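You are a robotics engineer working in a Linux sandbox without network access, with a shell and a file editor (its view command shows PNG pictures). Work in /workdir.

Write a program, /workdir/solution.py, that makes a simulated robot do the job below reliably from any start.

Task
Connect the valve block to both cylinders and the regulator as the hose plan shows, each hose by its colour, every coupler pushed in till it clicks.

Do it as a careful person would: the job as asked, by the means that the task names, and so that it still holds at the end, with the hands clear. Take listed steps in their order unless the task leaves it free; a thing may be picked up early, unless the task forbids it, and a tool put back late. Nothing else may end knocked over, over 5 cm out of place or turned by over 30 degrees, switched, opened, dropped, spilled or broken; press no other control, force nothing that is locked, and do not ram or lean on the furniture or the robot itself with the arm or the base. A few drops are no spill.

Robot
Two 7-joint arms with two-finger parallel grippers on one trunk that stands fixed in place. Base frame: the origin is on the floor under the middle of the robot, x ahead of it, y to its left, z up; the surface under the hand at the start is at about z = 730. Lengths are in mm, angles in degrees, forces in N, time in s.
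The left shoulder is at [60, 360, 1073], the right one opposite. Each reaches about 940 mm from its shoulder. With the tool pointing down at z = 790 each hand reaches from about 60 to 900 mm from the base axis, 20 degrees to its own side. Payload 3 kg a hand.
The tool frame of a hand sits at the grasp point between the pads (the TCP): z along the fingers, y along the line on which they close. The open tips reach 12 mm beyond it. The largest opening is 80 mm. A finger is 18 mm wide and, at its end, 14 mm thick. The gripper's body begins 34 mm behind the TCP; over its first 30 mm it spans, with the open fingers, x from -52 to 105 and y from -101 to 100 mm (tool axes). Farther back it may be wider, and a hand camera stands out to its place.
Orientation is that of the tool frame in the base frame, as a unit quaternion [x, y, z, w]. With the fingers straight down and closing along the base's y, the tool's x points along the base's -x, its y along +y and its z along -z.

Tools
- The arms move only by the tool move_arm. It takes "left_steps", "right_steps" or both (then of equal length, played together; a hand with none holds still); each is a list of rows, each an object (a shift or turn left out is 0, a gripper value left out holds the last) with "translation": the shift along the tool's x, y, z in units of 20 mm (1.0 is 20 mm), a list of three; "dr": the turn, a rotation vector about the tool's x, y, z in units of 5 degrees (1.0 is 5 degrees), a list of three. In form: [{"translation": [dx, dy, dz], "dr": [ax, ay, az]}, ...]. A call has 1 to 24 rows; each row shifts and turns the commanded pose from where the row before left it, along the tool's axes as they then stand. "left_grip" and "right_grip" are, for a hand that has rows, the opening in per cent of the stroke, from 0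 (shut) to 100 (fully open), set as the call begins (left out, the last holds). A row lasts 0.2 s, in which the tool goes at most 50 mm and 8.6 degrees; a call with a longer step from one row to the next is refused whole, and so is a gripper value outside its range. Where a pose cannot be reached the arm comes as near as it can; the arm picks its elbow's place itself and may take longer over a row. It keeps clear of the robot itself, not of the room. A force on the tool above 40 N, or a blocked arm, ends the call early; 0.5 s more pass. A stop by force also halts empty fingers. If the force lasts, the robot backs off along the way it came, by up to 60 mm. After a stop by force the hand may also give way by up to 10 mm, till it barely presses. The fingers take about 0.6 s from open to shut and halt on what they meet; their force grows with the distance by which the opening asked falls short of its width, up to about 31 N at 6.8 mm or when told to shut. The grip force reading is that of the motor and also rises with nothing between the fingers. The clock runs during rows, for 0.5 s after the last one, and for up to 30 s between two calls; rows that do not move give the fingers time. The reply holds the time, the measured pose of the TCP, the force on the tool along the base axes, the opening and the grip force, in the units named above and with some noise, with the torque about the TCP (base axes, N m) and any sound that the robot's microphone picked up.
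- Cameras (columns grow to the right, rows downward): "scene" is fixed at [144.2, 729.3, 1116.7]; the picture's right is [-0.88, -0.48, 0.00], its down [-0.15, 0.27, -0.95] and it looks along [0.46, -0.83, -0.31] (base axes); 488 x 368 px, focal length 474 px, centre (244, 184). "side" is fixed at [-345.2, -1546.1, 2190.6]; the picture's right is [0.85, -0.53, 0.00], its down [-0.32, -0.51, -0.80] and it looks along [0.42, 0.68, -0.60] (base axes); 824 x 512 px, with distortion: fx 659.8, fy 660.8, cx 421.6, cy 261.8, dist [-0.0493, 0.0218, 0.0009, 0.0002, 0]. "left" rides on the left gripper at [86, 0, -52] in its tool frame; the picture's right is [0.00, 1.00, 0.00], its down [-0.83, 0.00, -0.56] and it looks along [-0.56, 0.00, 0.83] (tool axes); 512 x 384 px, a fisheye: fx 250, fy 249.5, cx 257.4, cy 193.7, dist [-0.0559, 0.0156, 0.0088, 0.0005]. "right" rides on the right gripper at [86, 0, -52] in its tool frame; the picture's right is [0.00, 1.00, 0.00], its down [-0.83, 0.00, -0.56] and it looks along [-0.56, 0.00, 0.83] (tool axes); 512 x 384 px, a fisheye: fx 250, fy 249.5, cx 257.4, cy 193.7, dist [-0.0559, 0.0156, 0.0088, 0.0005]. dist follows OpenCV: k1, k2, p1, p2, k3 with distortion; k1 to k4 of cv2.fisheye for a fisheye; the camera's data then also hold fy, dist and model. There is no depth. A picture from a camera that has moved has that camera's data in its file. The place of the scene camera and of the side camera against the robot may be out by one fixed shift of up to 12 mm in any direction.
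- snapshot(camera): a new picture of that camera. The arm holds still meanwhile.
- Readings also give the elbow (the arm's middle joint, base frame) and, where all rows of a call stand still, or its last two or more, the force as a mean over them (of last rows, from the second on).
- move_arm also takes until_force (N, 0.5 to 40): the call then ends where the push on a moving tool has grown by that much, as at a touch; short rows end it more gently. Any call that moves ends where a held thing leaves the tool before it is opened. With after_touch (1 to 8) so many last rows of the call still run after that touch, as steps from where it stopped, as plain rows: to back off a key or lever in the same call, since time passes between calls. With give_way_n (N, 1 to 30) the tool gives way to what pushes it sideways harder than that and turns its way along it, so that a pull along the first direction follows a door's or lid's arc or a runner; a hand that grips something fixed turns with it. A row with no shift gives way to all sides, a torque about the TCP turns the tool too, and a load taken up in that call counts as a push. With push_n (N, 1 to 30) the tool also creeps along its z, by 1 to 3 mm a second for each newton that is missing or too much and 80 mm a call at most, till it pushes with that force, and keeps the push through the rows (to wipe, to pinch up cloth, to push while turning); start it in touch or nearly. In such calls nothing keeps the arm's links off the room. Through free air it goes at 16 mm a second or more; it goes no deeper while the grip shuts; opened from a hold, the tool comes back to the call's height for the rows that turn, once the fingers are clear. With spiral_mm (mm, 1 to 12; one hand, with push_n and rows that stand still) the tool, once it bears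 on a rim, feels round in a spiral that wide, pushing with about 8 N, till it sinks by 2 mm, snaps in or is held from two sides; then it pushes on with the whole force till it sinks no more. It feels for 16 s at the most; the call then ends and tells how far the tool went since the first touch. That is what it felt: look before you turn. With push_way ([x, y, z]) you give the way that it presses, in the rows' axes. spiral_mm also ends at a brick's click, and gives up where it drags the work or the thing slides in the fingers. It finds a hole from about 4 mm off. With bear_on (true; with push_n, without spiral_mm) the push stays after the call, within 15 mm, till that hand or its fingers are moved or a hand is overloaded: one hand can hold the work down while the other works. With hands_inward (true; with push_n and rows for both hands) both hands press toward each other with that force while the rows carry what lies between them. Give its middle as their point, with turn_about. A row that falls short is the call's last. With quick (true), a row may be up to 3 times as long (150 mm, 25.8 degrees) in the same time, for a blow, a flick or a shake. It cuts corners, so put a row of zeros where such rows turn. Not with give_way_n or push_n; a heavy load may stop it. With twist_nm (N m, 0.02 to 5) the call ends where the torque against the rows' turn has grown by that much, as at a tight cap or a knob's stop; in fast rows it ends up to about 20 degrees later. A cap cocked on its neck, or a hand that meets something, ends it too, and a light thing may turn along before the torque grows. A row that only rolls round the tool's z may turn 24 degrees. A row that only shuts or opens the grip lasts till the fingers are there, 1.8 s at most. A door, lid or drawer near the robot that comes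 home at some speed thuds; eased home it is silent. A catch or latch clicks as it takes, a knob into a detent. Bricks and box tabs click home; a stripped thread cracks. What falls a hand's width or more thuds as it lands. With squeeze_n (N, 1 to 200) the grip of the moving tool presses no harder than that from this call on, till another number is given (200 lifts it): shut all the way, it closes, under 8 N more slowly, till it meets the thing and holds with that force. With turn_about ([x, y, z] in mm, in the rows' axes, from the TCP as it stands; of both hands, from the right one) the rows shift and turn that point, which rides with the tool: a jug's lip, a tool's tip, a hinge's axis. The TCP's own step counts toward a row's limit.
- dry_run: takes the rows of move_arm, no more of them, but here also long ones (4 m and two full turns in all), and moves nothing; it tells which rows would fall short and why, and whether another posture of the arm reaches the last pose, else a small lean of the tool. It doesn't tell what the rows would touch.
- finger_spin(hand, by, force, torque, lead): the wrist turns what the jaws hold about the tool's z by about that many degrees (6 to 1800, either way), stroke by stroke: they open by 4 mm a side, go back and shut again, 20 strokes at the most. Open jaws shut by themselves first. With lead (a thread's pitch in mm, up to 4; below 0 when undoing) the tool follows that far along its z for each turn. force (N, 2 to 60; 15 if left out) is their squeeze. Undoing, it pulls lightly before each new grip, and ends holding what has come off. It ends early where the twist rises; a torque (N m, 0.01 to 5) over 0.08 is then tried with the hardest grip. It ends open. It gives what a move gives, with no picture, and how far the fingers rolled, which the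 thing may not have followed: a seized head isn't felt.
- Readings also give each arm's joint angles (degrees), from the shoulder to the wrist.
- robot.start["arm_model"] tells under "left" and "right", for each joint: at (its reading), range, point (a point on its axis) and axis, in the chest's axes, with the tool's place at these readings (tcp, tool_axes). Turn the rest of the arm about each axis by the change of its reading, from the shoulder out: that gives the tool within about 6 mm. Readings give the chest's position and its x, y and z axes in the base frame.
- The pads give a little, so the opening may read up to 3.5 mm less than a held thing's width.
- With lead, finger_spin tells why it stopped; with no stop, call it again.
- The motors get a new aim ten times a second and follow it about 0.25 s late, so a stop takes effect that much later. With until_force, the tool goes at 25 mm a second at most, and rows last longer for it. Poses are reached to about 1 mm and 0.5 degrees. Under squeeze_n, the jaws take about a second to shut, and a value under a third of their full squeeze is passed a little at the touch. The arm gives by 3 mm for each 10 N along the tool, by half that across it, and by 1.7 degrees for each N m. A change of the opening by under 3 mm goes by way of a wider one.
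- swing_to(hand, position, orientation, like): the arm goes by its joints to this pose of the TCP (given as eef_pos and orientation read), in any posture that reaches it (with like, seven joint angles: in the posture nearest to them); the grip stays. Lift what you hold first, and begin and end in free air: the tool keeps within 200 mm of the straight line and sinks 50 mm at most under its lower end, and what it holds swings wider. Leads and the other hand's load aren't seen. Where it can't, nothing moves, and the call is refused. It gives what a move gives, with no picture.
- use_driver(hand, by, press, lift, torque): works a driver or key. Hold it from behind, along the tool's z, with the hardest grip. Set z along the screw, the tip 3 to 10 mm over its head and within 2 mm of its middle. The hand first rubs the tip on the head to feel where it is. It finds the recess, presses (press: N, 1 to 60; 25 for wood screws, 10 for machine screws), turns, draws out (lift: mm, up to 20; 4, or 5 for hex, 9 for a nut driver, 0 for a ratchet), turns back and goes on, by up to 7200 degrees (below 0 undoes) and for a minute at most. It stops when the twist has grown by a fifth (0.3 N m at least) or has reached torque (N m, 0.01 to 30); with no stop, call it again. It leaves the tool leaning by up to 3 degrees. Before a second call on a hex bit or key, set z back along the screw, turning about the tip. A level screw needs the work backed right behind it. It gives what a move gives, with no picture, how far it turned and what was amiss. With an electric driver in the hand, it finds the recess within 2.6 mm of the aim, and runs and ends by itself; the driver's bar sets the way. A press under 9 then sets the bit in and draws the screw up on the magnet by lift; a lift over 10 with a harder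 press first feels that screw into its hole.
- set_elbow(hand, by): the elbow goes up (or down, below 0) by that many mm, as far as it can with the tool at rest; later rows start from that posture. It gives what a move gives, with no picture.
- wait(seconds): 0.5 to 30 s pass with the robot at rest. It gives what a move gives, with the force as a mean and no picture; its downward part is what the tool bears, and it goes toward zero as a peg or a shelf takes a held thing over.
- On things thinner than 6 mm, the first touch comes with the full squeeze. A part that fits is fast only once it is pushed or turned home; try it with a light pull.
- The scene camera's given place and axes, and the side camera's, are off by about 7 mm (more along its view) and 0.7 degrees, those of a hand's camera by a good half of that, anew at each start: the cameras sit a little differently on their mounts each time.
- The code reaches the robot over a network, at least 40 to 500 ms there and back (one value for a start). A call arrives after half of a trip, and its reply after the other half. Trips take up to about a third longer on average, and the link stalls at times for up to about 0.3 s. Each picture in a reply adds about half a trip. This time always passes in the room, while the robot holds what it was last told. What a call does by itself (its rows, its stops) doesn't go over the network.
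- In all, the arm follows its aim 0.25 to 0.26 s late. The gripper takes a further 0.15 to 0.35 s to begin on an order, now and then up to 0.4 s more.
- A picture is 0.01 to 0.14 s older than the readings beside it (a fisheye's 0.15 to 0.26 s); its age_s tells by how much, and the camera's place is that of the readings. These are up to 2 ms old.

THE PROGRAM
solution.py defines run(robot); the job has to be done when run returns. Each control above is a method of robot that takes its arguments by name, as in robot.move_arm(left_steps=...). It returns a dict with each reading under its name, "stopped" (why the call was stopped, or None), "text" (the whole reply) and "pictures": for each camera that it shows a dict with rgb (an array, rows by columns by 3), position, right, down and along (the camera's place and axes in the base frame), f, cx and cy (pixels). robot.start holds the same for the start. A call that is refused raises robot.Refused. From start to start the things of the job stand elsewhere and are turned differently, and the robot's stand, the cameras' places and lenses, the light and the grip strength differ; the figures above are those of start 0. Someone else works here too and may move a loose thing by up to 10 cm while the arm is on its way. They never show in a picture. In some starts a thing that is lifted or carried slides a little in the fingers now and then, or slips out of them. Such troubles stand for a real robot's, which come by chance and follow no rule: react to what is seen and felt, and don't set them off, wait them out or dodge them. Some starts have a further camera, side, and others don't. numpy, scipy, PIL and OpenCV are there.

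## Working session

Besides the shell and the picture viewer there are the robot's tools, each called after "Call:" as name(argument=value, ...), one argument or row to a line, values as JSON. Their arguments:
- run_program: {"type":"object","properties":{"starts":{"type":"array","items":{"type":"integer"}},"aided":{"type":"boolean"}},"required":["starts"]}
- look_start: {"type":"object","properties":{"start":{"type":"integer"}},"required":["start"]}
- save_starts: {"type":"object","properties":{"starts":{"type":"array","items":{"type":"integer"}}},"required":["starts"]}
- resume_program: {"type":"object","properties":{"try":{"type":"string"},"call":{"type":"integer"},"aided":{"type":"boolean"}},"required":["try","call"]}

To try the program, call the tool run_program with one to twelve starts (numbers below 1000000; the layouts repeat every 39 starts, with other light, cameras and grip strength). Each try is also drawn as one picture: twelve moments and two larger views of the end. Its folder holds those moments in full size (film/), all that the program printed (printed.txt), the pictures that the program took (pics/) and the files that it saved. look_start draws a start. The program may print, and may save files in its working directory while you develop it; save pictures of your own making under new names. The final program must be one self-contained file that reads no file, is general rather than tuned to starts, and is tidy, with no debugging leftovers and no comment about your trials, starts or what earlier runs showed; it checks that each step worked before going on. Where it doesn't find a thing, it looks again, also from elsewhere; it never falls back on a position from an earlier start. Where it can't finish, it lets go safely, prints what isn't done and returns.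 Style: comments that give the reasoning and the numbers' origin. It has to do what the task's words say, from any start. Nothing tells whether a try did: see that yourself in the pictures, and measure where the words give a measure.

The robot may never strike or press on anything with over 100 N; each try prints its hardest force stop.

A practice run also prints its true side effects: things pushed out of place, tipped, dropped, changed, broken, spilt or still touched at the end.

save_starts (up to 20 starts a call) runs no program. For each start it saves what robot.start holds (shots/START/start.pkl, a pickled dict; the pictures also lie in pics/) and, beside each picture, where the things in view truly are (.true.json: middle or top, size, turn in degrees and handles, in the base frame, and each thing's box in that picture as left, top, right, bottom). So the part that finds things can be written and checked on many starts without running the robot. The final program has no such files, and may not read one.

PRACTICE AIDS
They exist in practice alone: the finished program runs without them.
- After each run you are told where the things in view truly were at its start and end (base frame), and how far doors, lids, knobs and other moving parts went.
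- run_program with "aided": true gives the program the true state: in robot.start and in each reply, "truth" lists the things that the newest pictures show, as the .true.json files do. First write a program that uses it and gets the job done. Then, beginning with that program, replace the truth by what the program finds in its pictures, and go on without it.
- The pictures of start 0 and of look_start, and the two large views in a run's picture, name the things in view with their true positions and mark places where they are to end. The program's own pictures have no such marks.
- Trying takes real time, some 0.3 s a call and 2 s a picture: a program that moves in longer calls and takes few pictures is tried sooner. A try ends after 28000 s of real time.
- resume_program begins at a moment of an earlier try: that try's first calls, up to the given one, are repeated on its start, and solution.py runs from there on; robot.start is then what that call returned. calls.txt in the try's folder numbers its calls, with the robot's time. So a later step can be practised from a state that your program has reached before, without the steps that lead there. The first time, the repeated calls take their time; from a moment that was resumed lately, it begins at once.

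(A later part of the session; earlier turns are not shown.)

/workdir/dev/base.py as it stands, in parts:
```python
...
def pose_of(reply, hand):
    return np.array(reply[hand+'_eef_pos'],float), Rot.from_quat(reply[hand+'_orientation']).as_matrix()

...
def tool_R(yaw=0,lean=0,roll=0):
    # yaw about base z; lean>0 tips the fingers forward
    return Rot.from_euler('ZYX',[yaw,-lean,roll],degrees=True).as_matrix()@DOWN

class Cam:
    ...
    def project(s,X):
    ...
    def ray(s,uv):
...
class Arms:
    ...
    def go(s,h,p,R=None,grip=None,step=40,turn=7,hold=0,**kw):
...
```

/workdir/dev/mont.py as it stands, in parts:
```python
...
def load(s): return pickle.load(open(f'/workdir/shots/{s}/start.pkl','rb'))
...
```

View /workdir/view/a.png

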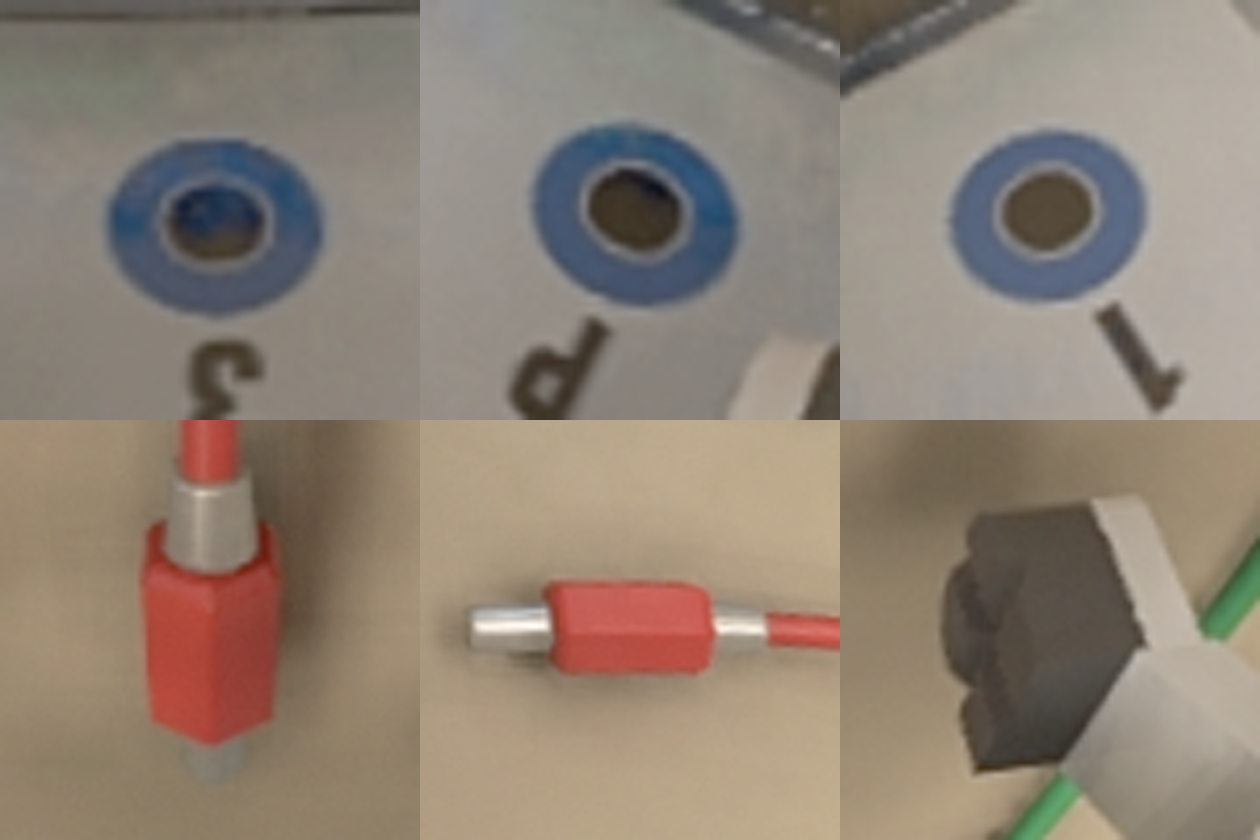

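```bash
cd /workdir; cat > dev/t1.py <<'E'
import sys; sys.path.insert(0,'/workdir/dev')
from base import *
from scipy import ndimage as ndi
from scipy.optimize import least_squares
log=pickle.load(open('/workdir/runs/004_start0/log.pkl','rb'))
def rings(rgb):
    f=rgb.astype(float)+4
    b=(f[...,2]-f[...,0])/(f[...,2]+f[...,0])
    m=(b>0.16).astype(np.uint8)
    cs,h=cv2.findContours(m,cv2.RETR_CCOMP,cv2.CHAIN_APPROX_NONE)
    out=[]
    for c,hh in zip(cs,h[0]):
        if hh[3]<0 and hh[2]>=0 and len(c)>15:
            e=cv2.fitEllipse(c); a=cv2.contourArea(c)
            if a>0.9*np.pi*e[1][0]*e[1][1]/4 and e[1][0]/e[1][1]>0.3: out.append(e)
    return out
obs=[]
for i,(r,s) in enumerate(log):
    p=s['pictures']['right']; c=Cam(p)
    for e in rings(p['rgb']):
        d=c.ray(e[0]); X=c.p+d*(772-c.p[2])/d[2]
        obs.append((i,np.array(e[0]),X,e[1]))
        print(i,np.round(e[0],1),np.round(e[1],1),np.round(X))
pickle.dump(obs,open('/workdir/dev/obs.pkl','wb'))
E
python3 dev/t1.py
```

```text
0 [261.3 222.6] [ 9.1 13.8] [710. -57. 772.]
0 [228.4 222.4] [ 9.2 14.2] [710. -97. 772.]
0 [325.5 221.1] [ 7.7 13.2] [709.  23. 772.]
1 [275.  262.2] [15.8 22.2] [712. -18. 772.]
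1 [225.9 261.5] [15.6 22.6] [711. -58. 772.]
1 [322.5 260.3] [14.8 19.9] [712.  22. 772.]
1 [179.6 259.3] [15.  20.4] [711. -98. 772.]
1 [ 97.1 250.9] [ 9.9 15.5] [ 711. -188.  772.]
2 [278.4 299.6] [22.5 28.9] [712. -18. 772.]
2 [213.7 298.5] [23.3 28.3] [711. -58. 772.]
2 [ 62.5 274.5] [12.3 18.2] [ 711. -188.  772.]
3 [286.1 304.8] [16.4 23.8] [712.  22. 772.]
3 [234.3 289.9] [20.5 28.8] [712. -18. 772.]
3 [115.3 241.1] [23.6 28.3] [712. -99. 772.]
3 [ 13.1 180.2] [16.4 22.3] [ 712. -189.  772.]
4 [212.3 309.4] [15.6 22.9] [712. -99. 772.]
4 [259.3 297.5] [19.1 26.6] [712. -59. 772.]
4 [315.3 279.1] [21.7 29. ] [712. -19. 772.]
4 [431.3 226.3] [21.9 26. ] [713.  63. 772.]
5 [274.8 241.8] [22.3 26. ] [713. -18. 772.]
5 [331.1 240.4] [20.6 24.4] [713.  23. 772.]
5 [216.  241.4] [22.5 25.9] [713. -58. 772.]
5 [162.5 239.3] [19.8 24.1] [713. -99. 772.]
5 [380.3 237.5] [17.1 21.5] [713.  64. 772.]
5 [ 74.6 231.6] [11.6 18.5] [ 712. -188.  772.]
6 [129.5 139.3] [ 7.8 13.1] [ 712. -187.  772.]
6 [196.9 134. ] [11.1 14.9] [711. -98. 772.]
6 [268.  132.3] [11.5 14.8] [711. -17. 772.]
7 [223.5 277.6] [15.3 19.8] [ 711. -308.  772.]
7 [111.9 267.2] [10.9 15.4] [ 710. -422.  772.]
7 [429.5 262.2] [ 9.7 14.9] [711. -96. 772.]
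8 [421.2 288.9] [10.8 18.1] [ 715. -311.  772.]
8 [491.7 179.8] [17.9 25.5] [ 715. -188.  772.]
```

```bash
cd /workdir; cat > dev/t2.py <<'E'
import sys; sys.path.insert(0,'/workdir/dev')
from base import *
from scipy import ndimage as ndi
from scipy.optimize import least_squares
from PIL import Image
log=pickle.load(open('/workdir/runs/004_start0/log.pkl','rb'))
obs=pickle.load(open('/workdir/dev/obs.pkl','rb'))
ys=np.array([62,22,-18,-58,-98,-188,-308,-423.])
ang=np.linspace(0,2*np.pi,36,endpoint=False)
def edge(c,rgb,X):
    f=rgb.astype(np.float32); b=f[...,2]-f[...,0]
    rr=np.arange(6.5,12,0.1)
    P=X+np.stack([0*ang,np.cos(ang),np.sin(ang)],-1)[:,None]*rr[None,:,None]
    uv=c.project(P); v=ndi.map_coordinates(b,[uv[...,1],uv[...,0]],order=1)
    out=[]
    for k in range(len(ang)):
        hi=v[k,:10].mean(); lo=v[k,-10:].mean()
        if hi-lo<15: continue
        t=np.clip((v[k]-lo)/(hi-lo),0,1).sum()
        out.append(c.project(X+np.array([0,np.cos(ang[k]),np.sin(ang[k])])*(6.45+0.1*t)))
    return np.array(out)
D=[]
for i,uv,X,_ in obs:
    p=log[i][1]['pictures']['right']; c=Cam(p); d=c.ray(uv); X=c.p+d*(712-c.p[0])/d[0]
    for _ in range(3):
        e=edge(c,p['rgb'],X); d=c.ray(e); Q=c.p+d*((712-c.p[0])/d[:,0])[:,None]
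        r=least_squares(lambda a:np.hypot(Q[:,1]-a[0],Q[:,2]-a[1])-a[2],[X[1],X[2],9],loss='soft_l1',f_scale=0.2); X=np.array([712,r.x[0],r.x[1]])
    j=np.argmin(abs(ys-X[1])); D.append((i,j,c.project(X),r.x[2]))
print('radius',np.round([d[3] for d in D],2))
Rc=np.array([[0,1,0],[-np.cos(np.radians(34.2)),0,-np.sin(np.radians(34.2))],[-np.sin(np.radians(34.2)),0,np.cos(np.radians(34.2))]]).T
for model in 'AB':
    def cam(i,a):
        c=Cam(log[i][1]['pictures']['right'])
        if model=='B':
            p,R=pose_of(log[i][0],'right'); c.p=p+c.R@Rc.T@np.array([86,0,-52.])
        Rt=c.R@Rc.T
        c.p=c.p+Rt@a[:3]; c.R=c.R@Rot.from_rotvec(np.radians(a[3:6])).as_matrix(); return c
    def res(a):
        P=a[6:].reshape(-1,3)
        return np.concatenate([cam(i,a).project(P[j])-uv for i,j,uv,_ in D]+[a[:3]/4*0.1,a[3:6]/0.4*0.1])
    r=least_squares(res,np.r_[np.zeros(6),np.c_[712+0*ys,ys,772+0*ys].ravel()])
    print(model,np.round(r.x[:6],2),'rms',np.sqrt(np.mean(r.fun**2))); print(np.round(r.x[6:].reshape(-1,3),2))
    print(np.round(np.sqrt(np.diag(np.linalg.inv(r.jac.T@r.jac)))[:9]*0.12,2))
    if model=='A': a=r.x; cams=[cam(i,a) for i in range(len(log))]
pickle.dump(cams,open('/workdir/dev/cams.pkl','wb'))
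x0=a[6:].reshape(-1,3)[:5,0].mean()
def rect(i,P):
    uv=cams[i].project(P).astype(np.float32); im=cv2.remap(log[i][1]['pictures']['right']['rgb'],uv[...,0],uv[...,1],cv2.INTER_CUBIC); return ((im/255)**0.7*255).astype(np.uint8)
Y,Z=np.meshgrid(np.arange(320,-480,-0.5),np.arange(860,720,-0.5))
out=[]
for i in (6,5,7):
    im=rect(i,np.stack([0*Y+x0,Y,Z],-1)).copy()
    for z in range(730,860,10):
        cv2.line(im,(0,(860-z)*2),(12,(860-z)*2),(255,255,0)); 
        for x in range(0,1600,100): cv2.line(im,(x,(860-z)*2),(x+4,(860-z)*2),(255,255,0))
        cv2.putText(im,str(z),(14,(860-z)*2+4),0,0.4,(255,255,0))
    for x in range(0,1600,100): cv2.putText(im,str(320-x//2),(x,10),0,0.4,(255,255,0))
    out.append(im)
Image.fromarray(np.vstack(out)).save('/workdir/view/a.png')
E
python3 dev/t2.py
```

```text
radius [9.66 9.63 9.61 9.6  9.57 9.66 9.55 9.56 9.6  9.62 9.59 9.71 9.75 9.6
 9.52 9.64 9.62 9.74 9.7  9.6  9.65 9.59 9.58 9.71 9.56 9.58 9.57 9.63
 9.58 9.61 9.63 9.53 9.57]
A [-0.02  0.57 -1.35 -0.38 -0.44  0.06] rms 0.11268855583130812
[[ 710.12   60.96  775.76]
 [ 710.64   21.07  775.43]
 [ 710.49  -18.86  775.46]
 [ 710.62  -58.91  775.35]
 [ 710.46  -98.82  775.44]
 [ 710.42 -188.52  775.35]
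 [ 710.71 -308.95  775.17]
 [1349.3  -952.19  314.75]]
[0.13 0.15 0.18 0.03 0.04 0.02 0.49 0.26 0.41]
B [ 0.01  0.24 -0.86 -0.26 -0.3   0.02] rms 0.11651325060784667
[[  709.75    60.67   775.2 ]
 [  710.01    20.67   774.93]
 [  709.83   -19.3    775.13]
 [  709.98   -59.3    774.99]
 [  709.82   -99.13   775.08]
 [  710.34  -189.02   774.73]
 [  710.28  -309.42   774.84]
 [ 2241.28 -1685.16  -333.15]]
[0.13 0.15 0.18 0.03 0.04 0.02 0.49 0.26 0.41]/workdir/dev/t2.py:43: RuntimeWarning: invalid value encountered in sqrt
  print(np.round(np.sqrt(np.diag(np.linalg.inv(r.jac.T@r.jac)))[:9]*0.12,2))
```

View /workdir/view/a.png

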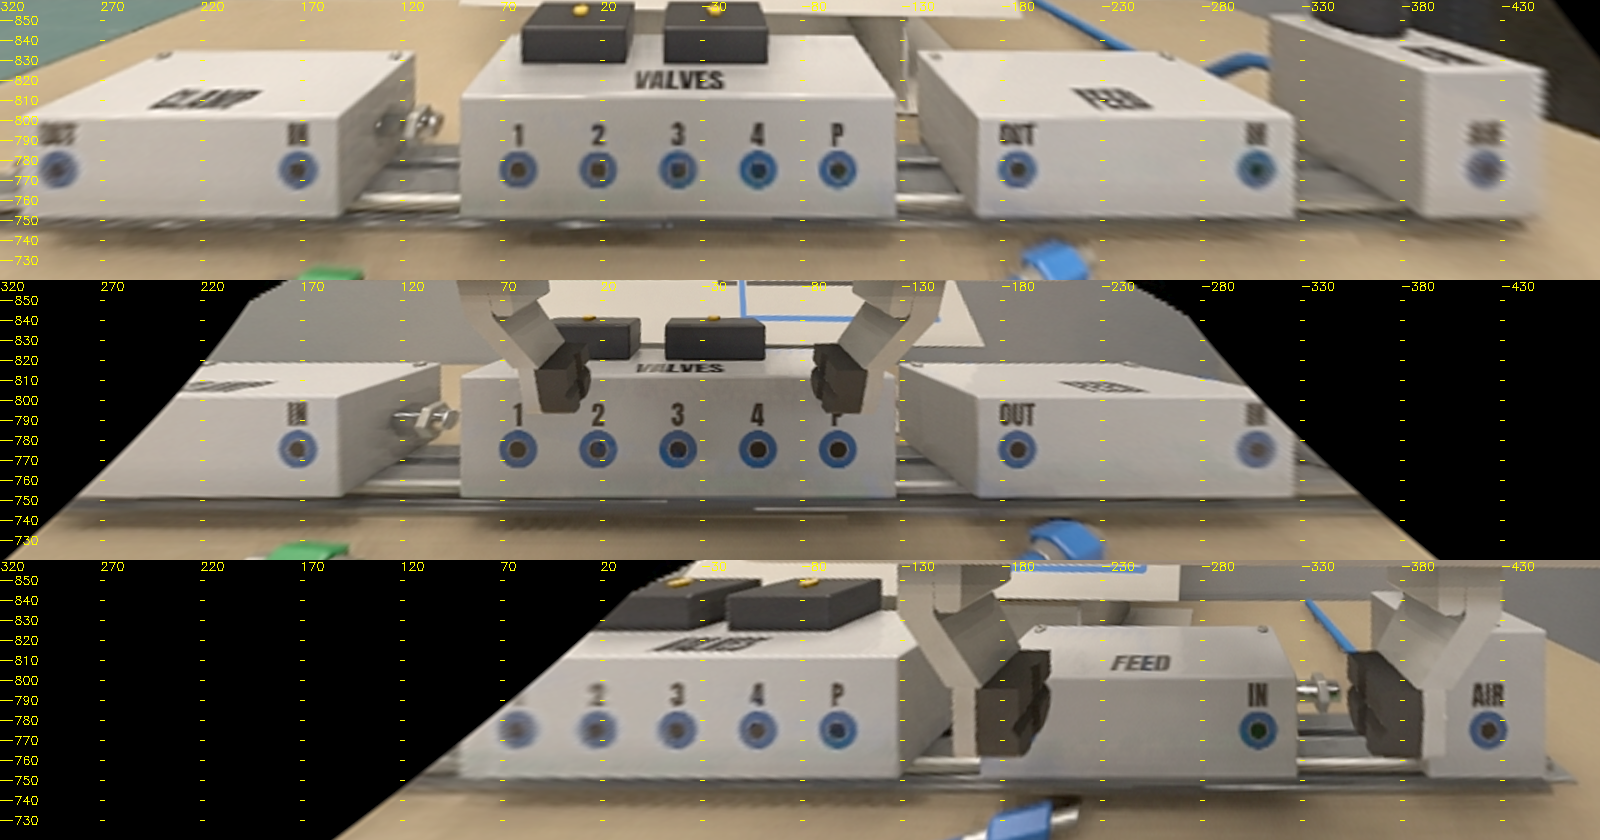

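```bash
cd /workdir; cat > dev/e2.py <<'E'
def run(robot):
    A=Arms(robot); h='right'
    def touch(tag,p,R,d):
        A.go(h,p,R,hold=1)
        r=A.go(h,np.array(p)+d,R,step=5,until_force=4)
        print(tag,r['right_eef_pos'],r['stopped'],r['right_force'],r['right_ft_torque'],r['right_gripper_width'])
        A.go(h,p,R)
    A.go(h,[560,-423,850],tool_R(0,0),grip=20)
    for L in (0,10,15,20,25):
        touch(f'reg lean {L}',[665,-423,779.5],tool_R(0,L),[45,0,0])
    touch(f'reg lean 0 low',[660,-423,760],tool_R(0,0),[45,0,0])
    A.go(h,[560,-450,800],tool_R(0,0))
    for L in (0,15,20,25,30,35):
        touch(f'table lean {L}',[560,-450,775],tool_R(0,L),[0,0,-45])
    A.go(h,[560,-260,850],tool_R(0,0))
    A.go(h,[560,-260,850],tool_R(-80,0))
    A.go(h,[560,-260,850],tool_R(-90,0))
    for x in (615,630,660):
        touch(f'feed top yaw90 x {x}',[x,-260,790],tool_R(-90,0),[0,0,-38])
    touch(f'feed face yaw90',[590,-280,752],tool_R(-90,0),[60,0,0])
    A.go(h,[560,-260,850],tool_R(-90,0))
    A.go(h,[560,-260,850],tool_R(0,0))
    A.go(h,[560,-260,850],tool_R(90,0))
    r=A.go(h,[560,-260,850],tool_R(179,0)); print(r['text'])
    def RR(L): return Rot.from_euler('y',-L,degrees=True).as_matrix()@tool_R(180,0)
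    for L in (0,20,35):
        touch(f'cam far lean {L} feed',[600,-260,755],RR(L),[110,0,0])
    A.go(h,[560,-450,850],RR(30))
    for L in (30,40,50):
        touch(f'cam far table lean {L}',[560,-450,775],RR(L),[0,0,-45])
    robot.snapshot(camera='side')
E
cat dev/base.py dev/e2.py > solution.py
```

```text
(no output)
```

Call:
run_program(
  starts=[0],
)

```text
start 0: the program ran to its end; ended at 134 s after 77 calls; force stops 2, the hardest at 40 N; side effects: none; picture: runs/005_start0/film.png
truly, at the start (base frame, mm): red air hose middle [526.0, 22.0, 734.0]; red coupler middle [502.0, 278.0, 737.0], turned 5.0 degrees; red coupler middle [550.0, -234.0, 737.0], turned -175.0 degrees; yellow air hose middle [449.0, 23.0, 734.0]; yellow coupler middle [460.0, 280.0, 737.0], turned -2.0 degrees; yellow coupler middle [438.0, -235.0, 737.0], turned 178.0 degrees; green air hose middle [668.0, -117.0, 734.0]; green coupler middle [688.0, 140.0, 737.0], turned -4.0 degrees; green coupler middle [650.0, -374.0, 737.0], turned 178.0 degrees; black air hose middle [501.0, -86.0, 734.0]; black coupler middle [514.0, 171.0, 738.0], turned -5.0 degrees; black coupler middle [491.0, -343.0, 737.0], turned 177.0 degrees; blue air hose middle [631.0, 51.0, 735.0]; blue coupler middle [588.0, 304.0, 737.0], turned 9.0 degrees; blue coupler middle [697.0, -198.0, 738.0], turned -160.0 degrees; hose plan middle [904.0, -59.0, 898.0], turned -93.0 degrees
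truly, at the end (base frame, mm): red air hose middle [526.0, 22.0, 734.0]; red coupler middle [502.0, 278.0, 737.0], turned 5.0 degrees; red coupler middle [550.0, -234.0, 737.0], turned -175.0 degrees; yellow air hose middle [449.0, 23.0, 734.0]; yellow coupler middle [460.0, 280.0, 737.0], turned -2.0 degrees; yellow coupler middle [438.0, -235.0, 737.0], turned 178.0 degrees; green air hose middle [668.0, -117.0, 734.0]; green coupler middle [688.0, 140.0, 737.0], turned -4.0 degrees; green coupler middle [650.0, -374.0, 737.0], turned 178.0 degrees; black air hose middle [501.0, -86.0, 734.0]; black coupler middle [514.0, 171.0, 738.0], turned -5.0 degrees; black coupler middle [491.0, -343.0, 737.0], turned 177.0 degrees; blue air hose middle [631.0, 51.0, 735.0]; blue coupler middle [588.0, 304.0, 737.0], turned 9.0 degrees; blue coupler middle [697.0, -198.0, 738.0], turned -160.0 degrees; hose plan middle [904.0, -59.0, 898.0], turned -93.0 degrees
now the measured one [0.2, -0.2, 1.0] [0.0, 0.03, 0.0] 16.3
table lean 35 [560.4, -450.3, 771.6] None [0.1, -0.6, 0.0] [0.0, -0.03, -0.01] 16.3
feed top yaw90 x 615 [614.6, -259.8, 791.6] None [0.0, 0.0, -0.3] [0.0, -0.03, -0.03] 16.3
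feed top yaw90 x 630 [630.4, -259.5, 789.1] None [0.6, -0.8, -0.3] [-0.02, -0.03, 0.02] 16.3
feed top yaw90 x 660 [659.1, -259.7, 789.2] None [0.7, -0.3, 0.2] [-0.01, -0.01, 0.0] 16.3
feed face yaw90 [649.5, -279.1, 789.1] None [-0.4, -1.1, -0.4] [0.0, 0.0, 0.01] 16.3
time_s: 95.5
left_eef_pos: [626.9, 208.0, 1056.6]
left_orientation: [0.0, 1.0, 0.0, 0.0]
left_force: [-0.1, 0.3, 1.1]
left_ft_torque: [-0.01, 0.0, 0.03]
left_gripper_width: 79.9
left_finger_force: 0.1
left_joint angles: [10.4, 7.4, 4.8, 111.3, -0.7, 61.3, 15.5]
left_elbow: [179.3, 332.2, 1377.1]
right_eef_pos: [564.3, -259.5, 890.2]
right_orientation: [1.0, -0.006, -0.018, 0.0]
right_force: [-0.1, 0.2, 0.2]
right_ft_torque: [-0.02, -0.01, -0.02]
right_gripper_width: 16.3
right_finger_force: 0.0
right_joint angles: [-1.6, 11.9, 12.7, 133.1, -3.6, 37.4, -165.6]
right_elbow: [204.2, -344.8, 1367.6]
right joints allow a turn about the tool's z of: [290.0, -40.0]
chest position: [0.2, -0.1, 1073.1]
chest axes: [[1.0, 0.0, -0.0001], [0.0, 1.0, 0.0], [0.0001, 0.0, 1.0]]
stops so far: 2, the hardest at 40 N
cam far lean 0 feed [699.9, -258.0, 789.9] stopped in row 22 (right hand): the force on the tool changed by as much as was asked; the commanded pose now lies on the row's line, as far along as the tool got [0.2, -0.3, -0.2] [-0.01, 0.0, -0.01] 16.3
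cam far lean 20 feed [698.6, -261.6, 755.1] stopped in row 22 (right hand): the force on the tool changed by as much as was asked; the commanded pose now lies on the row's line, as far along as the tool got [-0.5, -0.1, 0.3] [-0.03, 0.01, -0.01] 16.3
cam far lean 35 feed [695.8, -260.3, 754.7] stopped in row 21 (right hand): the force on the tool changed by as much as was asked; the commanded pose now lies on the row's line, as far along as the tool got [-0.6, 0.3, -1.9] [-0.03, 0.0, -0.02] 16.3
cam far table lean 30 [561.8, -450.6, 745.1] stopped in row 8 (right hand): the force on the tool changed by as much as was asked; the commanded pose now lies on the row's line, as far along as the tool got [-1.2, -0.7, 1.9] [0.0, 0.04, 0.02] 16.1
cam far table lean 40 [561.0, -450.3, 766.5] None [1.3, 0.1, -0.9] [-0.01, 0.01, 0.03] 16.1
cam far table lean 50 [565.0, -453.1, 800.2] None [0.2, -0.1, -0.2] [-0.02, -0.01, -0.01] 16.1
```

```bash
cd /workdir; head -14 runs/005_start0/printed.txt | cut -c1-330; sed -n 20,45p runs/005_start0/calls.txt | cut -c1-200
```

```text
reg lean 0 [684.2, -423.7, 781.3] stopped in row 6 (right hand): the force on the tool changed by as much as was asked; the commanded pose now lies on the row's line, as far along as the tool got [-0.7, 0.3, -0.1] [0.0, -0.09, 0.01] 16.1
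reg lean 10 [692.5, -423.3, 779.4] stopped in row 8 (right hand): the force on the tool changed by as much as was asked; the commanded pose now lies on the row's line, as far along as the tool got [-2.1, 0.9, 1.9] [-0.04, -0.18, -0.04] 16.1
reg lean 15 [697.1, -422.1, 776.3] stopped in row 8 (right hand): the force on the tool changed by as much as was asked; the commanded pose now lies on the row's line, as far along as the tool got [0.1, -1.1, -0.5] [0.02, -0.01, -0.02] 16.1
reg lean 20 [697.3, -422.8, 779.9] stopped in row 8 (right hand): the force on the tool changed by as much as was asked; the commanded pose now lies on the row's line, as far along as the tool got [-0.2, -1.1, -0.3] [0.03, -0.02, -0.02] 16.1
reg lean 25 [696.6, -421.7, 780.8] stopped in row 9 (right hand): the force on the tool changed by as much as was asked; the commanded pose now lies on the row's line, as far along as the tool got [-0.1, 0.2, 0.4] [0.01, 0.0, 0.04] 16.0
reg lean 0 low [661.3, -424.6, 761.3] stopped in row 2 (right hand): the force on the tool changed by as much as was asked; the commanded pose now lies on the row's line, as far along as the tool got [-0.1, 0.1, 0.9] [-0.01, 0.01, 0.02] 16.1
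table lean 0 [560.4, -449.6, 742.5] stopped in row 9 (right hand): the force on the tool changed by as much as was asked; the commanded pose now lies on the row's line, as far along as the tool got [-0.4, -0.5, 0.9] [-0.04, 0.0, 0.0] 16.3
table lean 15 [559.8, -449.7, 744.2] stopped in row 8 (right hand): the force on the tool changed by as much as was asked; the commanded pose now lies on the row's line, as far along as the tool got [0.4, 0.5, 1.5] [0.01, 0.03, 0.0] 16.3
table lean 20 [560.6, -449.7, 744.9] stopped in row 8 (right hand): the force on the tool changed by as much as was asked; the commanded pose now lies on the row's line, as far along as the tool got [-0.4, -0.7, 0.2] [0.01, -0.03, -0.01] 16.3
table lean 25 [559.2, -450.4, 745.1] stopped in row 8 (right hand): the force on the tool changed by as much as was asked; the commanded pose now lies on the row's line, as far along as the tool got [0.3, -0.6, -0.1] [0.0, 0.04, 0.01] 16.3
table lean 30 [560.1, -449.1, 745.3] stopped in row 8 (right hand): the force on the tool passed its limit at 40 N (the readings are from after the stop); the commanded pose is now the measured one [0.2, -0.2, 1.0] [0.0, 0.03, 0.0] 16.3
table lean 35 [560.4, -450.3, 771.6] None [0.1, -0.6, 0.0] [0.0, -0.03, -0.01] 16.3
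feed top yaw90 x 615 [614.6, -259.8, 791.6] None [0.0, 0.0, -0.3] [0.0, -0.03, -0.03] 16.3
feed top yaw90 x 630 [630.4, -259.5, 789.1] None [0.6, -0.8, -0.3] [-0.02, -0.03, 0.02] 16.3
20 30.3 s move_arm
21 31.5 s move_arm
22 34.0 s move_arm
23 34.9 s move_arm
24 36.5 s move_arm
25 38.8 s move_arm
26 39.8 s move_arm
27 40.9 s move_arm
28 43.4 s move_arm
29 44.3 s move_arm
30 45.5 s move_arm
31 47.8 s move_arm
32 48.7 s move_arm
33 49.9 s move_arm
34 52.1 s move_arm
35 53.1 s move_arm
36 54.2 s move_arm
37 55.4 s move_arm
38 56.5 s move_arm
39 59.2 s move_arm
40 63.2 s move_arm
41 64.3 s move_arm
42 65.9 s move_arm
43 68.2 s move_arm
44 69.2 s move_arm
45 70.3 s move_arm
```

View /workdir/runs/005_start0/film.png

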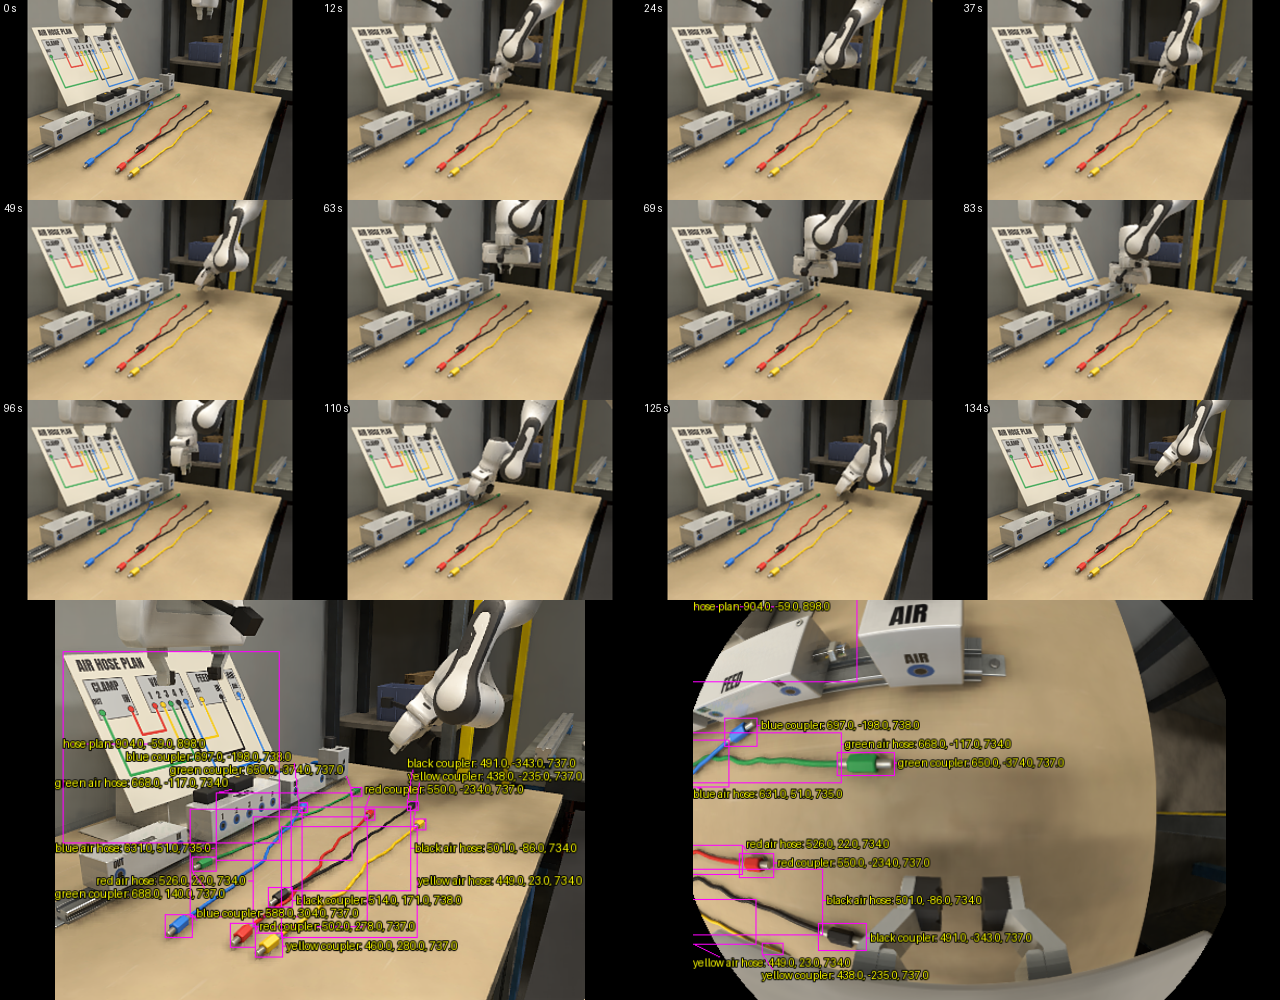

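```bash
cd /workdir; cat > dev/e3.py <<'E'
def brief(r,h):
    extra=[l for l in r['text'].split('\n') if not l.startswith(('left_','right_','chest','time_s','left joints','right joints'))]
    return f"t={r['time_s']} {r[h+'_eef_pos']} F={r[h+'_force']} mF={r.get(h+'_mean force')} w={r[h+'_gripper_width']} g={r[h+'_finger_force']} {extra}"
def settle(A,h,p,R):
    for i in range(5):
        pm,Rm=pose_of(A.last,h); e=p-pm
        print('   settle',np.round(e,1))
        if np.linalg.norm(e)<0.4: break
        A.go(h,A.cmd[h][0]+e,R)
def truth(robot):
    t={}
    for c in ('side','scene'):
        r=robot.snapshot(camera=c)
        for x in r['truth']:
            if 'coupler' in x['name']: t[tuple(x['centre'])]=x
    return list(t.values())
PY=dict(zip('CO CI 1 2 3 4 P FO FI A'.split(),-19+np.array([310,190,80,40,0,-40,-80,-170,-290,-405])))
def plug(robot,A,h,col,side,port,dy=0,dz=0):
    T=[x for x in truth(robot) if x['name'].startswith(col) and x['centre'][2]<760]
    x=max(T,key=lambda x:side*x['centre'][1]); print(x)
    yaw=(x['yaw']+90+180)%360-180; c=np.array(x['centre']); d=np.array([np.cos(np.radians(yaw)),np.sin(np.radians(yaw)),0])
    R=tool_R(yaw,15); g=c-d*6; g[2]=745.3
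    A.go(h,[g[0],g[1],860],R,grip=40)
    A.go(h,g+[0,0,25],R); settle(A,h,g+[0,0,25],R); robot.snapshot(camera=h)
    r=A.go(h,A.cmd[h][0]-[0,0,25],R,step=10); print('down',brief(r,h))
    r=A.go(h,A.cmd[h][0],R,grip=0,hold=4); print('shut',brief(r,h)); robot.snapshot(camera=h)
    r=A.go(h,g+[0,0,70],R,step=20,hold=2); print('lift',brief(r,h)); robot.snapshot(camera=h)
    R=tool_R(0,15); P=np.array([710.3,PY[port]+dy,775.2+7.8+dz])
    r=A.go(h,P+[-90,0,30],R,step=25); print('carry',brief(r,h)); robot.snapshot(camera='scene')
    r=A.go(h,P+[-40,0,0],R,step=15,hold=2); settle(A,h,P+[-40,0,0],R); print('pre',brief(r,h)); robot.snapshot(camera=h)
    for k in range(16):
        r=A.go(h,A.cmd[h][0]+[2,0,0],R,hold=2); print('in',brief(r,h))
        if r[h+'_force'][0]<-25 or r['stopped']: break
    robot.snapshot(camera=h)
    for k in range(5):
        r=A.go(h,A.cmd[h][0]+[-2,0,0],R,hold=2); print('pull',brief(r,h))
        if r[h+'_force'][0]>6: break
    r=A.go(h,A.cmd[h][0],R,grip=27,hold=4); print('open',brief(r,h))
    r=A.go(h,A.cmd[h][0]+[-15,0,50],R,step=15); robot.snapshot(camera=h)
    A.go(h,[560,A.cmd[h][0][1],900],R)
    A.go(h,[480,330 if h=='left' else -380,1000],tool_R(0,0))
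def run(robot):
    A=Arms(robot)
    A.go('left',[480,330,1000],tool_R(0,0))
    plug(robot,A,'right','red',-1,'1')
    plug(robot,A,'left','red',1,'CI')
    truth(robot)
E
cat dev/base.py dev/e3.py > solution.py
```

```text
(no output)
```

Call:
run_program(
  starts=[0],
  aided=true,
)

```text
start 0: the program ran to its end; ended at 133 s after 105 calls; force stops 0; side effects: none; picture: runs/006_start0/film.png
truly, at the start (base frame, mm): red air hose middle [526.0, 22.0, 734.0]; red coupler middle [502.0, 278.0, 737.0], turned 5.0 degrees; red coupler middle [550.0, -234.0, 737.0], turned -175.0 degrees; yellow air hose middle [449.0, 23.0, 734.0]; yellow coupler middle [460.0, 280.0, 737.0], turned -2.0 degrees; yellow coupler middle [438.0, -235.0, 737.0], turned 178.0 degrees; green air hose middle [668.0, -117.0, 734.0]; green coupler middle [688.0, 140.0, 737.0], turned -4.0 degrees; green coupler middle [650.0, -374.0, 737.0], turned 178.0 degrees; black air hose middle [501.0, -86.0, 734.0]; black coupler middle [514.0, 171.0, 738.0], turned -5.0 degrees; black coupler middle [491.0, -343.0, 737.0], turned 177.0 degrees; blue air hose middle [631.0, 51.0, 735.0]; blue coupler middle [588.0, 304.0, 737.0], turned 9.0 degrees; blue coupler middle [697.0, -198.0, 738.0], turned -160.0 degrees; hose plan middle [904.0, -59.0, 898.0], turned -93.0 degrees
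truly, at the end (base frame, mm): red air hose middle [566.0, 113.0, 753.0]; red coupler middle [698.0, 171.0, 774.0], turned -90.0 degrees; red coupler middle [698.0, 61.0, 775.0], turned -90.0 degrees; yellow air hose middle [440.0, 22.0, 734.0]; yellow coupler middle [432.0, 279.0, 737.0], turned 1.0 degrees; yellow coupler middle [438.0, -235.0, 737.0], turned 178.0 degrees; green air hose middle [668.0, -117.0, 734.0]; green coupler middle [688.0, 140.0, 737.0], turned -4.0 degrees; green coupler middle [650.0, -374.0, 737.0], turned 178.0 degrees; black air hose middle [487.0, 6.0, 735.0]; black coupler middle [480.0, 263.0, 737.0], turned 10.0 degrees; black coupler middle [493.0, -251.0, 737.0], turned -173.0 degrees; blue air hose middle [631.0, 51.0, 735.0]; blue coupler middle [588.0, 304.0, 737.0], turned 9.0 degrees; blue coupler middle [697.0, -198.0, 738.0], turned -160.0 degrees
ift t=85.2 [476.2, 395.3, 817.0] F=[0.5, 0.4, 0.7] mF=[-0.22, -0.06, 0.21] w=15.7 g=31.4 []
carry t=88.5 [622.1, 171.5, 814.8] F=[0.6, 0.2, 0.4] mF=None w=15.7 g=31.0 []
   settle [ 0.2 -0.8 -0.8]
   settle [-0.4  0.   0.3]
   settle [-0.3  0.   0.3]
   settle [0.5 0.5 0.2]
   settle [-0.2  0.  -0.6]
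pre t=90.8 [670.1, 171.8, 783.8] F=[0.2, 1.1, 0.3] mF=[-0.08, 0.09, -0.35] w=15.7 g=31.4 []
in t=97.3 [672.0, 171.1, 783.3] F=[0.0, 0.0, -0.1] mF=[0.08, -0.07, 0.25] w=15.7 g=30.6 []
in t=98.6 [673.8, 170.6, 783.4] F=[0.0, 0.2, -0.9] mF=[0.0, 0.46, -0.26] w=15.7 g=31.3 []
in t=100.0 [675.4, 171.2, 783.3] F=[0.1, -0.9, -0.4] mF=[0.16, 0.27, -0.18] w=15.7 g=31.3 []
in t=101.3 [677.5, 171.5, 783.3] F=[0.1, 0.6, -1.2] mF=[-0.03, 0.42, -0.53] w=15.7 g=31.2 []
in t=102.7 [680.1, 171.5, 782.8] F=[-1.0, -0.3, -1.0] mF=[-0.06, -0.07, -0.58] w=15.7 g=30.5 []
in t=104.1 [681.6, 170.6, 782.3] F=[-1.8, -1.9, -1.8] mF=[-1.72, -1.21, -1.92] w=15.7 g=30.8 []
in t=105.5 [682.7, 170.8, 782.4] F=[-3.5, -0.7, -2.5] mF=[-4.12, -0.65, -1.61] w=15.7 g=31.3 []
in t=106.8 [685.3, 170.8, 782.4] F=[-4.4, -1.3, -2.3] mF=[-3.81, -0.4, -1.58] w=15.7 g=30.8 []
in t=108.1 [686.5, 170.7, 782.4] F=[-8.6, 0.5, 0.8] mF=[-8.54, 0.47, 1.31] w=15.7 g=30.7 []
in t=109.5 [687.3, 170.7, 782.7] F=[-10.6, 0.6, -0.2] mF=[-10.95, 0.65, -0.21] w=15.7 g=30.9 []
in t=110.8 [688.0, 170.9, 782.7] F=[-14.1, -1.5, 0.6] mF=[-14.01, -0.04, 0.68] w=15.7 g=31.2 []
in t=112.2 [691.4, 170.9, 782.8] F=[-9.6, -1.6, -0.4] mF=[-10.52, -0.35, -0.59] w=15.7 g=31.2 ['heard: snap']
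in t=113.5 [691.7, 170.9, 782.8] F=[-12.7, 0.0, 0.5] mF=[-13.05, -0.04, 0.23] w=15.7 g=30.7 []
in t=114.9 [691.8, 170.9, 782.9] F=[-14.5, -1.0, -1.0] mF=[-15.25, -0.75, -0.73] w=15.7 g=31.4 []
in t=116.2 [691.8, 170.9, 782.9] F=[-22.2, 0.7, 2.5] mF=[-22.54, 0.67, 2.69] w=15.7 g=30.8 []
in t=117.6 [691.9, 170.8, 783.0] F=[-31.4, 3.6, 5.4] mF=[-30.09, 2.97, 5.38] w=15.7 g=31.0 []
pull t=119.3 [691.9, 170.9, 783.0] F=[-22.6, 0.5, 5.4] mF=[-23.19, 0.16, 4.34] w=15.7 g=30.9 []
pull t=120.7 [691.9, 170.9, 782.9] F=[-19.0, -0.1, 3.8] mF=[-18.94, -0.42, 3.52] w=15.7 g=31.4 []
pull t=122.0 [691.8, 170.9, 782.8] F=[-13.2, 0.1, 1.8] mF=[-12.34, -0.86, 1.57] w=15.7 g=30.4 []
pull t=123.4 [691.8, 171.0, 782.8] F=[-6.0, -1.9, -2.3] mF=[-5.68, -2.29, -2.29] w=15.7 g=31.3 []
pull t=124.7 [691.7, 170.9, 782.8] F=[0.8, -0.8, -3.7] mF=[-0.36, -0.94, -3.13] w=15.7 g=30.7 []
open t=126.7 [691.6, 171.0, 783.6] F=[0.9, -0.6, -0.4] mF=[-0.15, 0.06, -0.68] w=21.6 g=0.0 []
```

```bash
cd /workdir; head -44 runs/006_start0/printed.txt | cut -c1-200; ls runs/006_start0/pics | grep png | tr '\n' ' '; cat > dev/sheet.py <<'E'
import sys,glob,numpy as np,cv2,os
from PIL import Image
run=sys.argv[1]; pat=sys.argv[2].split(','); cols=int(sys.argv[3]); sc=float(sys.argv[4])
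lo,hi=(int(sys.argv[5]),int(sys.argv[6])) if len(sys.argv)>5 else (1,10**6)
fs=[f for f in glob.glob(glob.glob(f'/workdir/runs/{run}*')[0]+'/pics/*.png') if any(p in os.path.basename(f) for p in pat) and lo<=int(os.path.basename(f).split('_')[0])<=hi]
fs.sort(key=lambda f:int(os.path.basename(f).split('_')[0]))
ims=[]
for f in fs:
    im=np.array(Image.open(f).convert('RGB')); im=cv2.resize(im,(int(512*sc),int(384*sc)),interpolation=cv2.INTER_AREA if sc<1 else cv2.INTER_CUBIC)
    im=((im/255)**0.8*255).astype(np.uint8)
    cv2.putText(im,os.path.basename(f)[:-4],(3,14),0,0.5,(255,255,0),1); ims.append(im)
while len(ims)%cols: ims.append(0*ims[0])
Image.fromarray(np.vstack([np.hstack(ims[i:i+cols]) for i in range(0,len(ims),cols)])).save('/workdir/view/a.png'); print(len(fs))
E
python3 dev/sheet.py 006 left,right,scene 4 0.9
```

```text
{'name': 'red coupler', 'centre': [550.0, -234.0, 737.0], 'size': [17.0, 15.0, 49.0], 'yaw': -175.0, 'tilt': 90, 'foot_top_z': [730.0, 745.0]}
   settle [-0.4  1.  -2.8]
   settle [0.4 0.3 2. ]
   settle [ 0.5 -0.   0.3]
   settle [-0.8 -0.7 -0.6]
   settle [0.2 1.2 0.8]
down t=14.1 [549.6, -227.1, 744.2] F=[-0.1, -0.1, 1.5] mF=None w=31.3 g=0.5 []
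shut t=16.3 [549.5, -227.1, 744.2] F=[0.1, 0.0, 0.3] mF=[0.16, -0.27, 0.18] w=15.9 g=30.8 []
lift t=18.6 [550.3, -229.7, 815.2] F=[-0.4, -0.3, -0.4] mF=[-0.04, 0.05, 0.16] w=15.9 g=30.9 []
carry t=22.5 [620.8, 61.1, 815.0] F=[0.3, 0.8, 0.7] mF=None w=15.9 g=31.5 []
   settle [-0.1 -0.2 -0.8]
   settle [ 0.  -0.1  0.4]
   settle [-0.7 -0.4 -0.5]
   settle [0.5 0.3 0.9]
   settle [-0.8 -0.2 -0.2]
pre t=24.8 [670.4, 61.2, 783.8] F=[0.0, -1.4, -0.1] mF=[0.75, 0.12, -0.09] w=15.9 g=30.4 []
in t=31.3 [671.3, 59.8, 783.2] F=[-0.1, -0.2, -0.4] mF=[0.1, -0.21, 0.06] w=15.9 g=31.5 []
in t=32.6 [672.7, 60.6, 783.6] F=[-0.3, 0.0, -0.4] mF=[0.16, -0.36, -0.09] w=15.9 g=30.5 []
in t=34.0 [674.9, 60.1, 782.7] F=[0.6, 0.0, -0.2] mF=[-0.09, -0.04, -0.16] w=15.9 g=30.9 []
in t=35.4 [676.5, 60.8, 782.7] F=[0.3, -0.3, 0.3] mF=[0.28, 0.18, 0.05] w=15.9 g=30.7 []
in t=36.7 [679.0, 60.6, 782.6] F=[-1.0, -0.3, -0.8] mF=[-0.11, -0.09, -0.71] w=15.9 g=31.6 []
in t=38.1 [680.2, 60.9, 781.9] F=[-0.8, 3.5, -1.7] mF=[-1.17, 1.61, -1.41] w=15.9 g=30.9 []
in t=39.4 [681.7, 60.9, 781.8] F=[-2.8, 1.3, -0.9] mF=[-3.71, 1.64, -1.48] w=15.9 g=30.6 []
in t=40.8 [683.6, 61.0, 781.9] F=[-3.1, 1.3, -1.2] mF=[-3.46, 1.85, -1.65] w=15.9 g=31.6 []
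in t=42.1 [684.9, 60.8, 781.9] F=[-5.3, 0.3, -0.8] mF=[-5.07, 1.45, -0.84] w=15.9 g=30.6 []
in t=43.5 [685.9, 60.9, 781.8] F=[-9.7, -1.1, -0.9] mF=[-9.26, -0.79, 0.23] w=15.9 g=31.5 []
in t=44.8 [686.7, 61.0, 782.1] F=[-11.3, -1.0, 0.3] mF=[-11.63, -0.46, 0.58] w=15.9 g=31.2 []
in t=46.2 [689.2, 60.9, 781.9] F=[-9.1, 0.2, -0.3] mF=[-9.77, 0.1, -0.48] w=15.9 g=31.1 []
in t=47.5 [691.1, 61.1, 781.7] F=[-11.6, -1.6, -0.2] mF=[-11.35, -1.97, 0.57] w=15.9 g=31.2 ['heard: snap']
in t=48.9 [691.1, 61.1, 781.8] F=[-16.4, -3.1, 0.0] mF=[-16.93, -2.93, 0.26] w=15.9 g=31.4 []
in t=50.2 [691.1, 61.1, 781.8] F=[-19.9, -3.7, 0.6] mF=[-20.47, -3.8, 0.71] w=15.9 g=30.7 []
in t=51.5 [691.2, 61.2, 781.7] F=[-26.9, -5.2, 2.8] mF=[-26.46, -5.74, 2.56] w=15.9 g=30.6 []
pull t=53.3 [691.2, 61.1, 781.6] F=[-20.3, -3.1, 1.2] mF=[-20.13, -3.36, 1.28] w=15.9 g=31.1 []
pull t=54.6 [691.2, 61.1, 781.6] F=[-16.7, -2.1, -0.6] mF=[-17.33, -1.74, 0.09] w=15.9 g=31.0 []
pull t=56.0 [691.2, 61.0, 781.6] F=[-10.3, 0.3, -1.7] mF=[-10.22, 0.62, -2.07] w=15.9 g=30.5 []
pull t=57.4 [691.2, 61.1, 781.6] F=[-6.3, 0.4, -2.5] mF=[-6.13, -0.24, -2.69] w=15.9 g=30.6 []
pull t=58.7 [691.2, 61.0, 781.5] F=[-0.4, 1.3, -5.1] mF=[0.23, 1.54, -5.05] w=15.9 g=31.0 []
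open t=61.7 [691.2, 61.0, 781.5] F=[0.1, 0.1, -0.1] mF=[-0.2, 0.01, -0.08] w=21.9 g=0.2 []
{'name': 'red coupler', 'centre': [479.0, 402.0, 737.0], 'size': [17.0, 15.0, 49.0], 'yaw': -16.0, 'tilt': 90, 'foot_top_z': [730.0, 745.0]}
   settle [-1.  -1.6  1.4]
   settle [ 0.3  0.2 -1.1]
   settle [ 0.5 -0.3 -0.3]
   settle [-0.5  1.5 -0.1]
   settle [ 0.4 -0.5  0.1]
000_left.png 000_right.png 000_scene.png 000_side.png 002_side.png 003_scene.png 012_right.png 016_right.png 019_right.png 021_scene.png 029_right.png 050_right.png 060_right.png 064_side.png 065_scene.png 074_left.png 078_left.png 080_left.png 083_scene.png 091_left.png 111_left.png 121_left.png 124_side.png 125_scene.png 17
```

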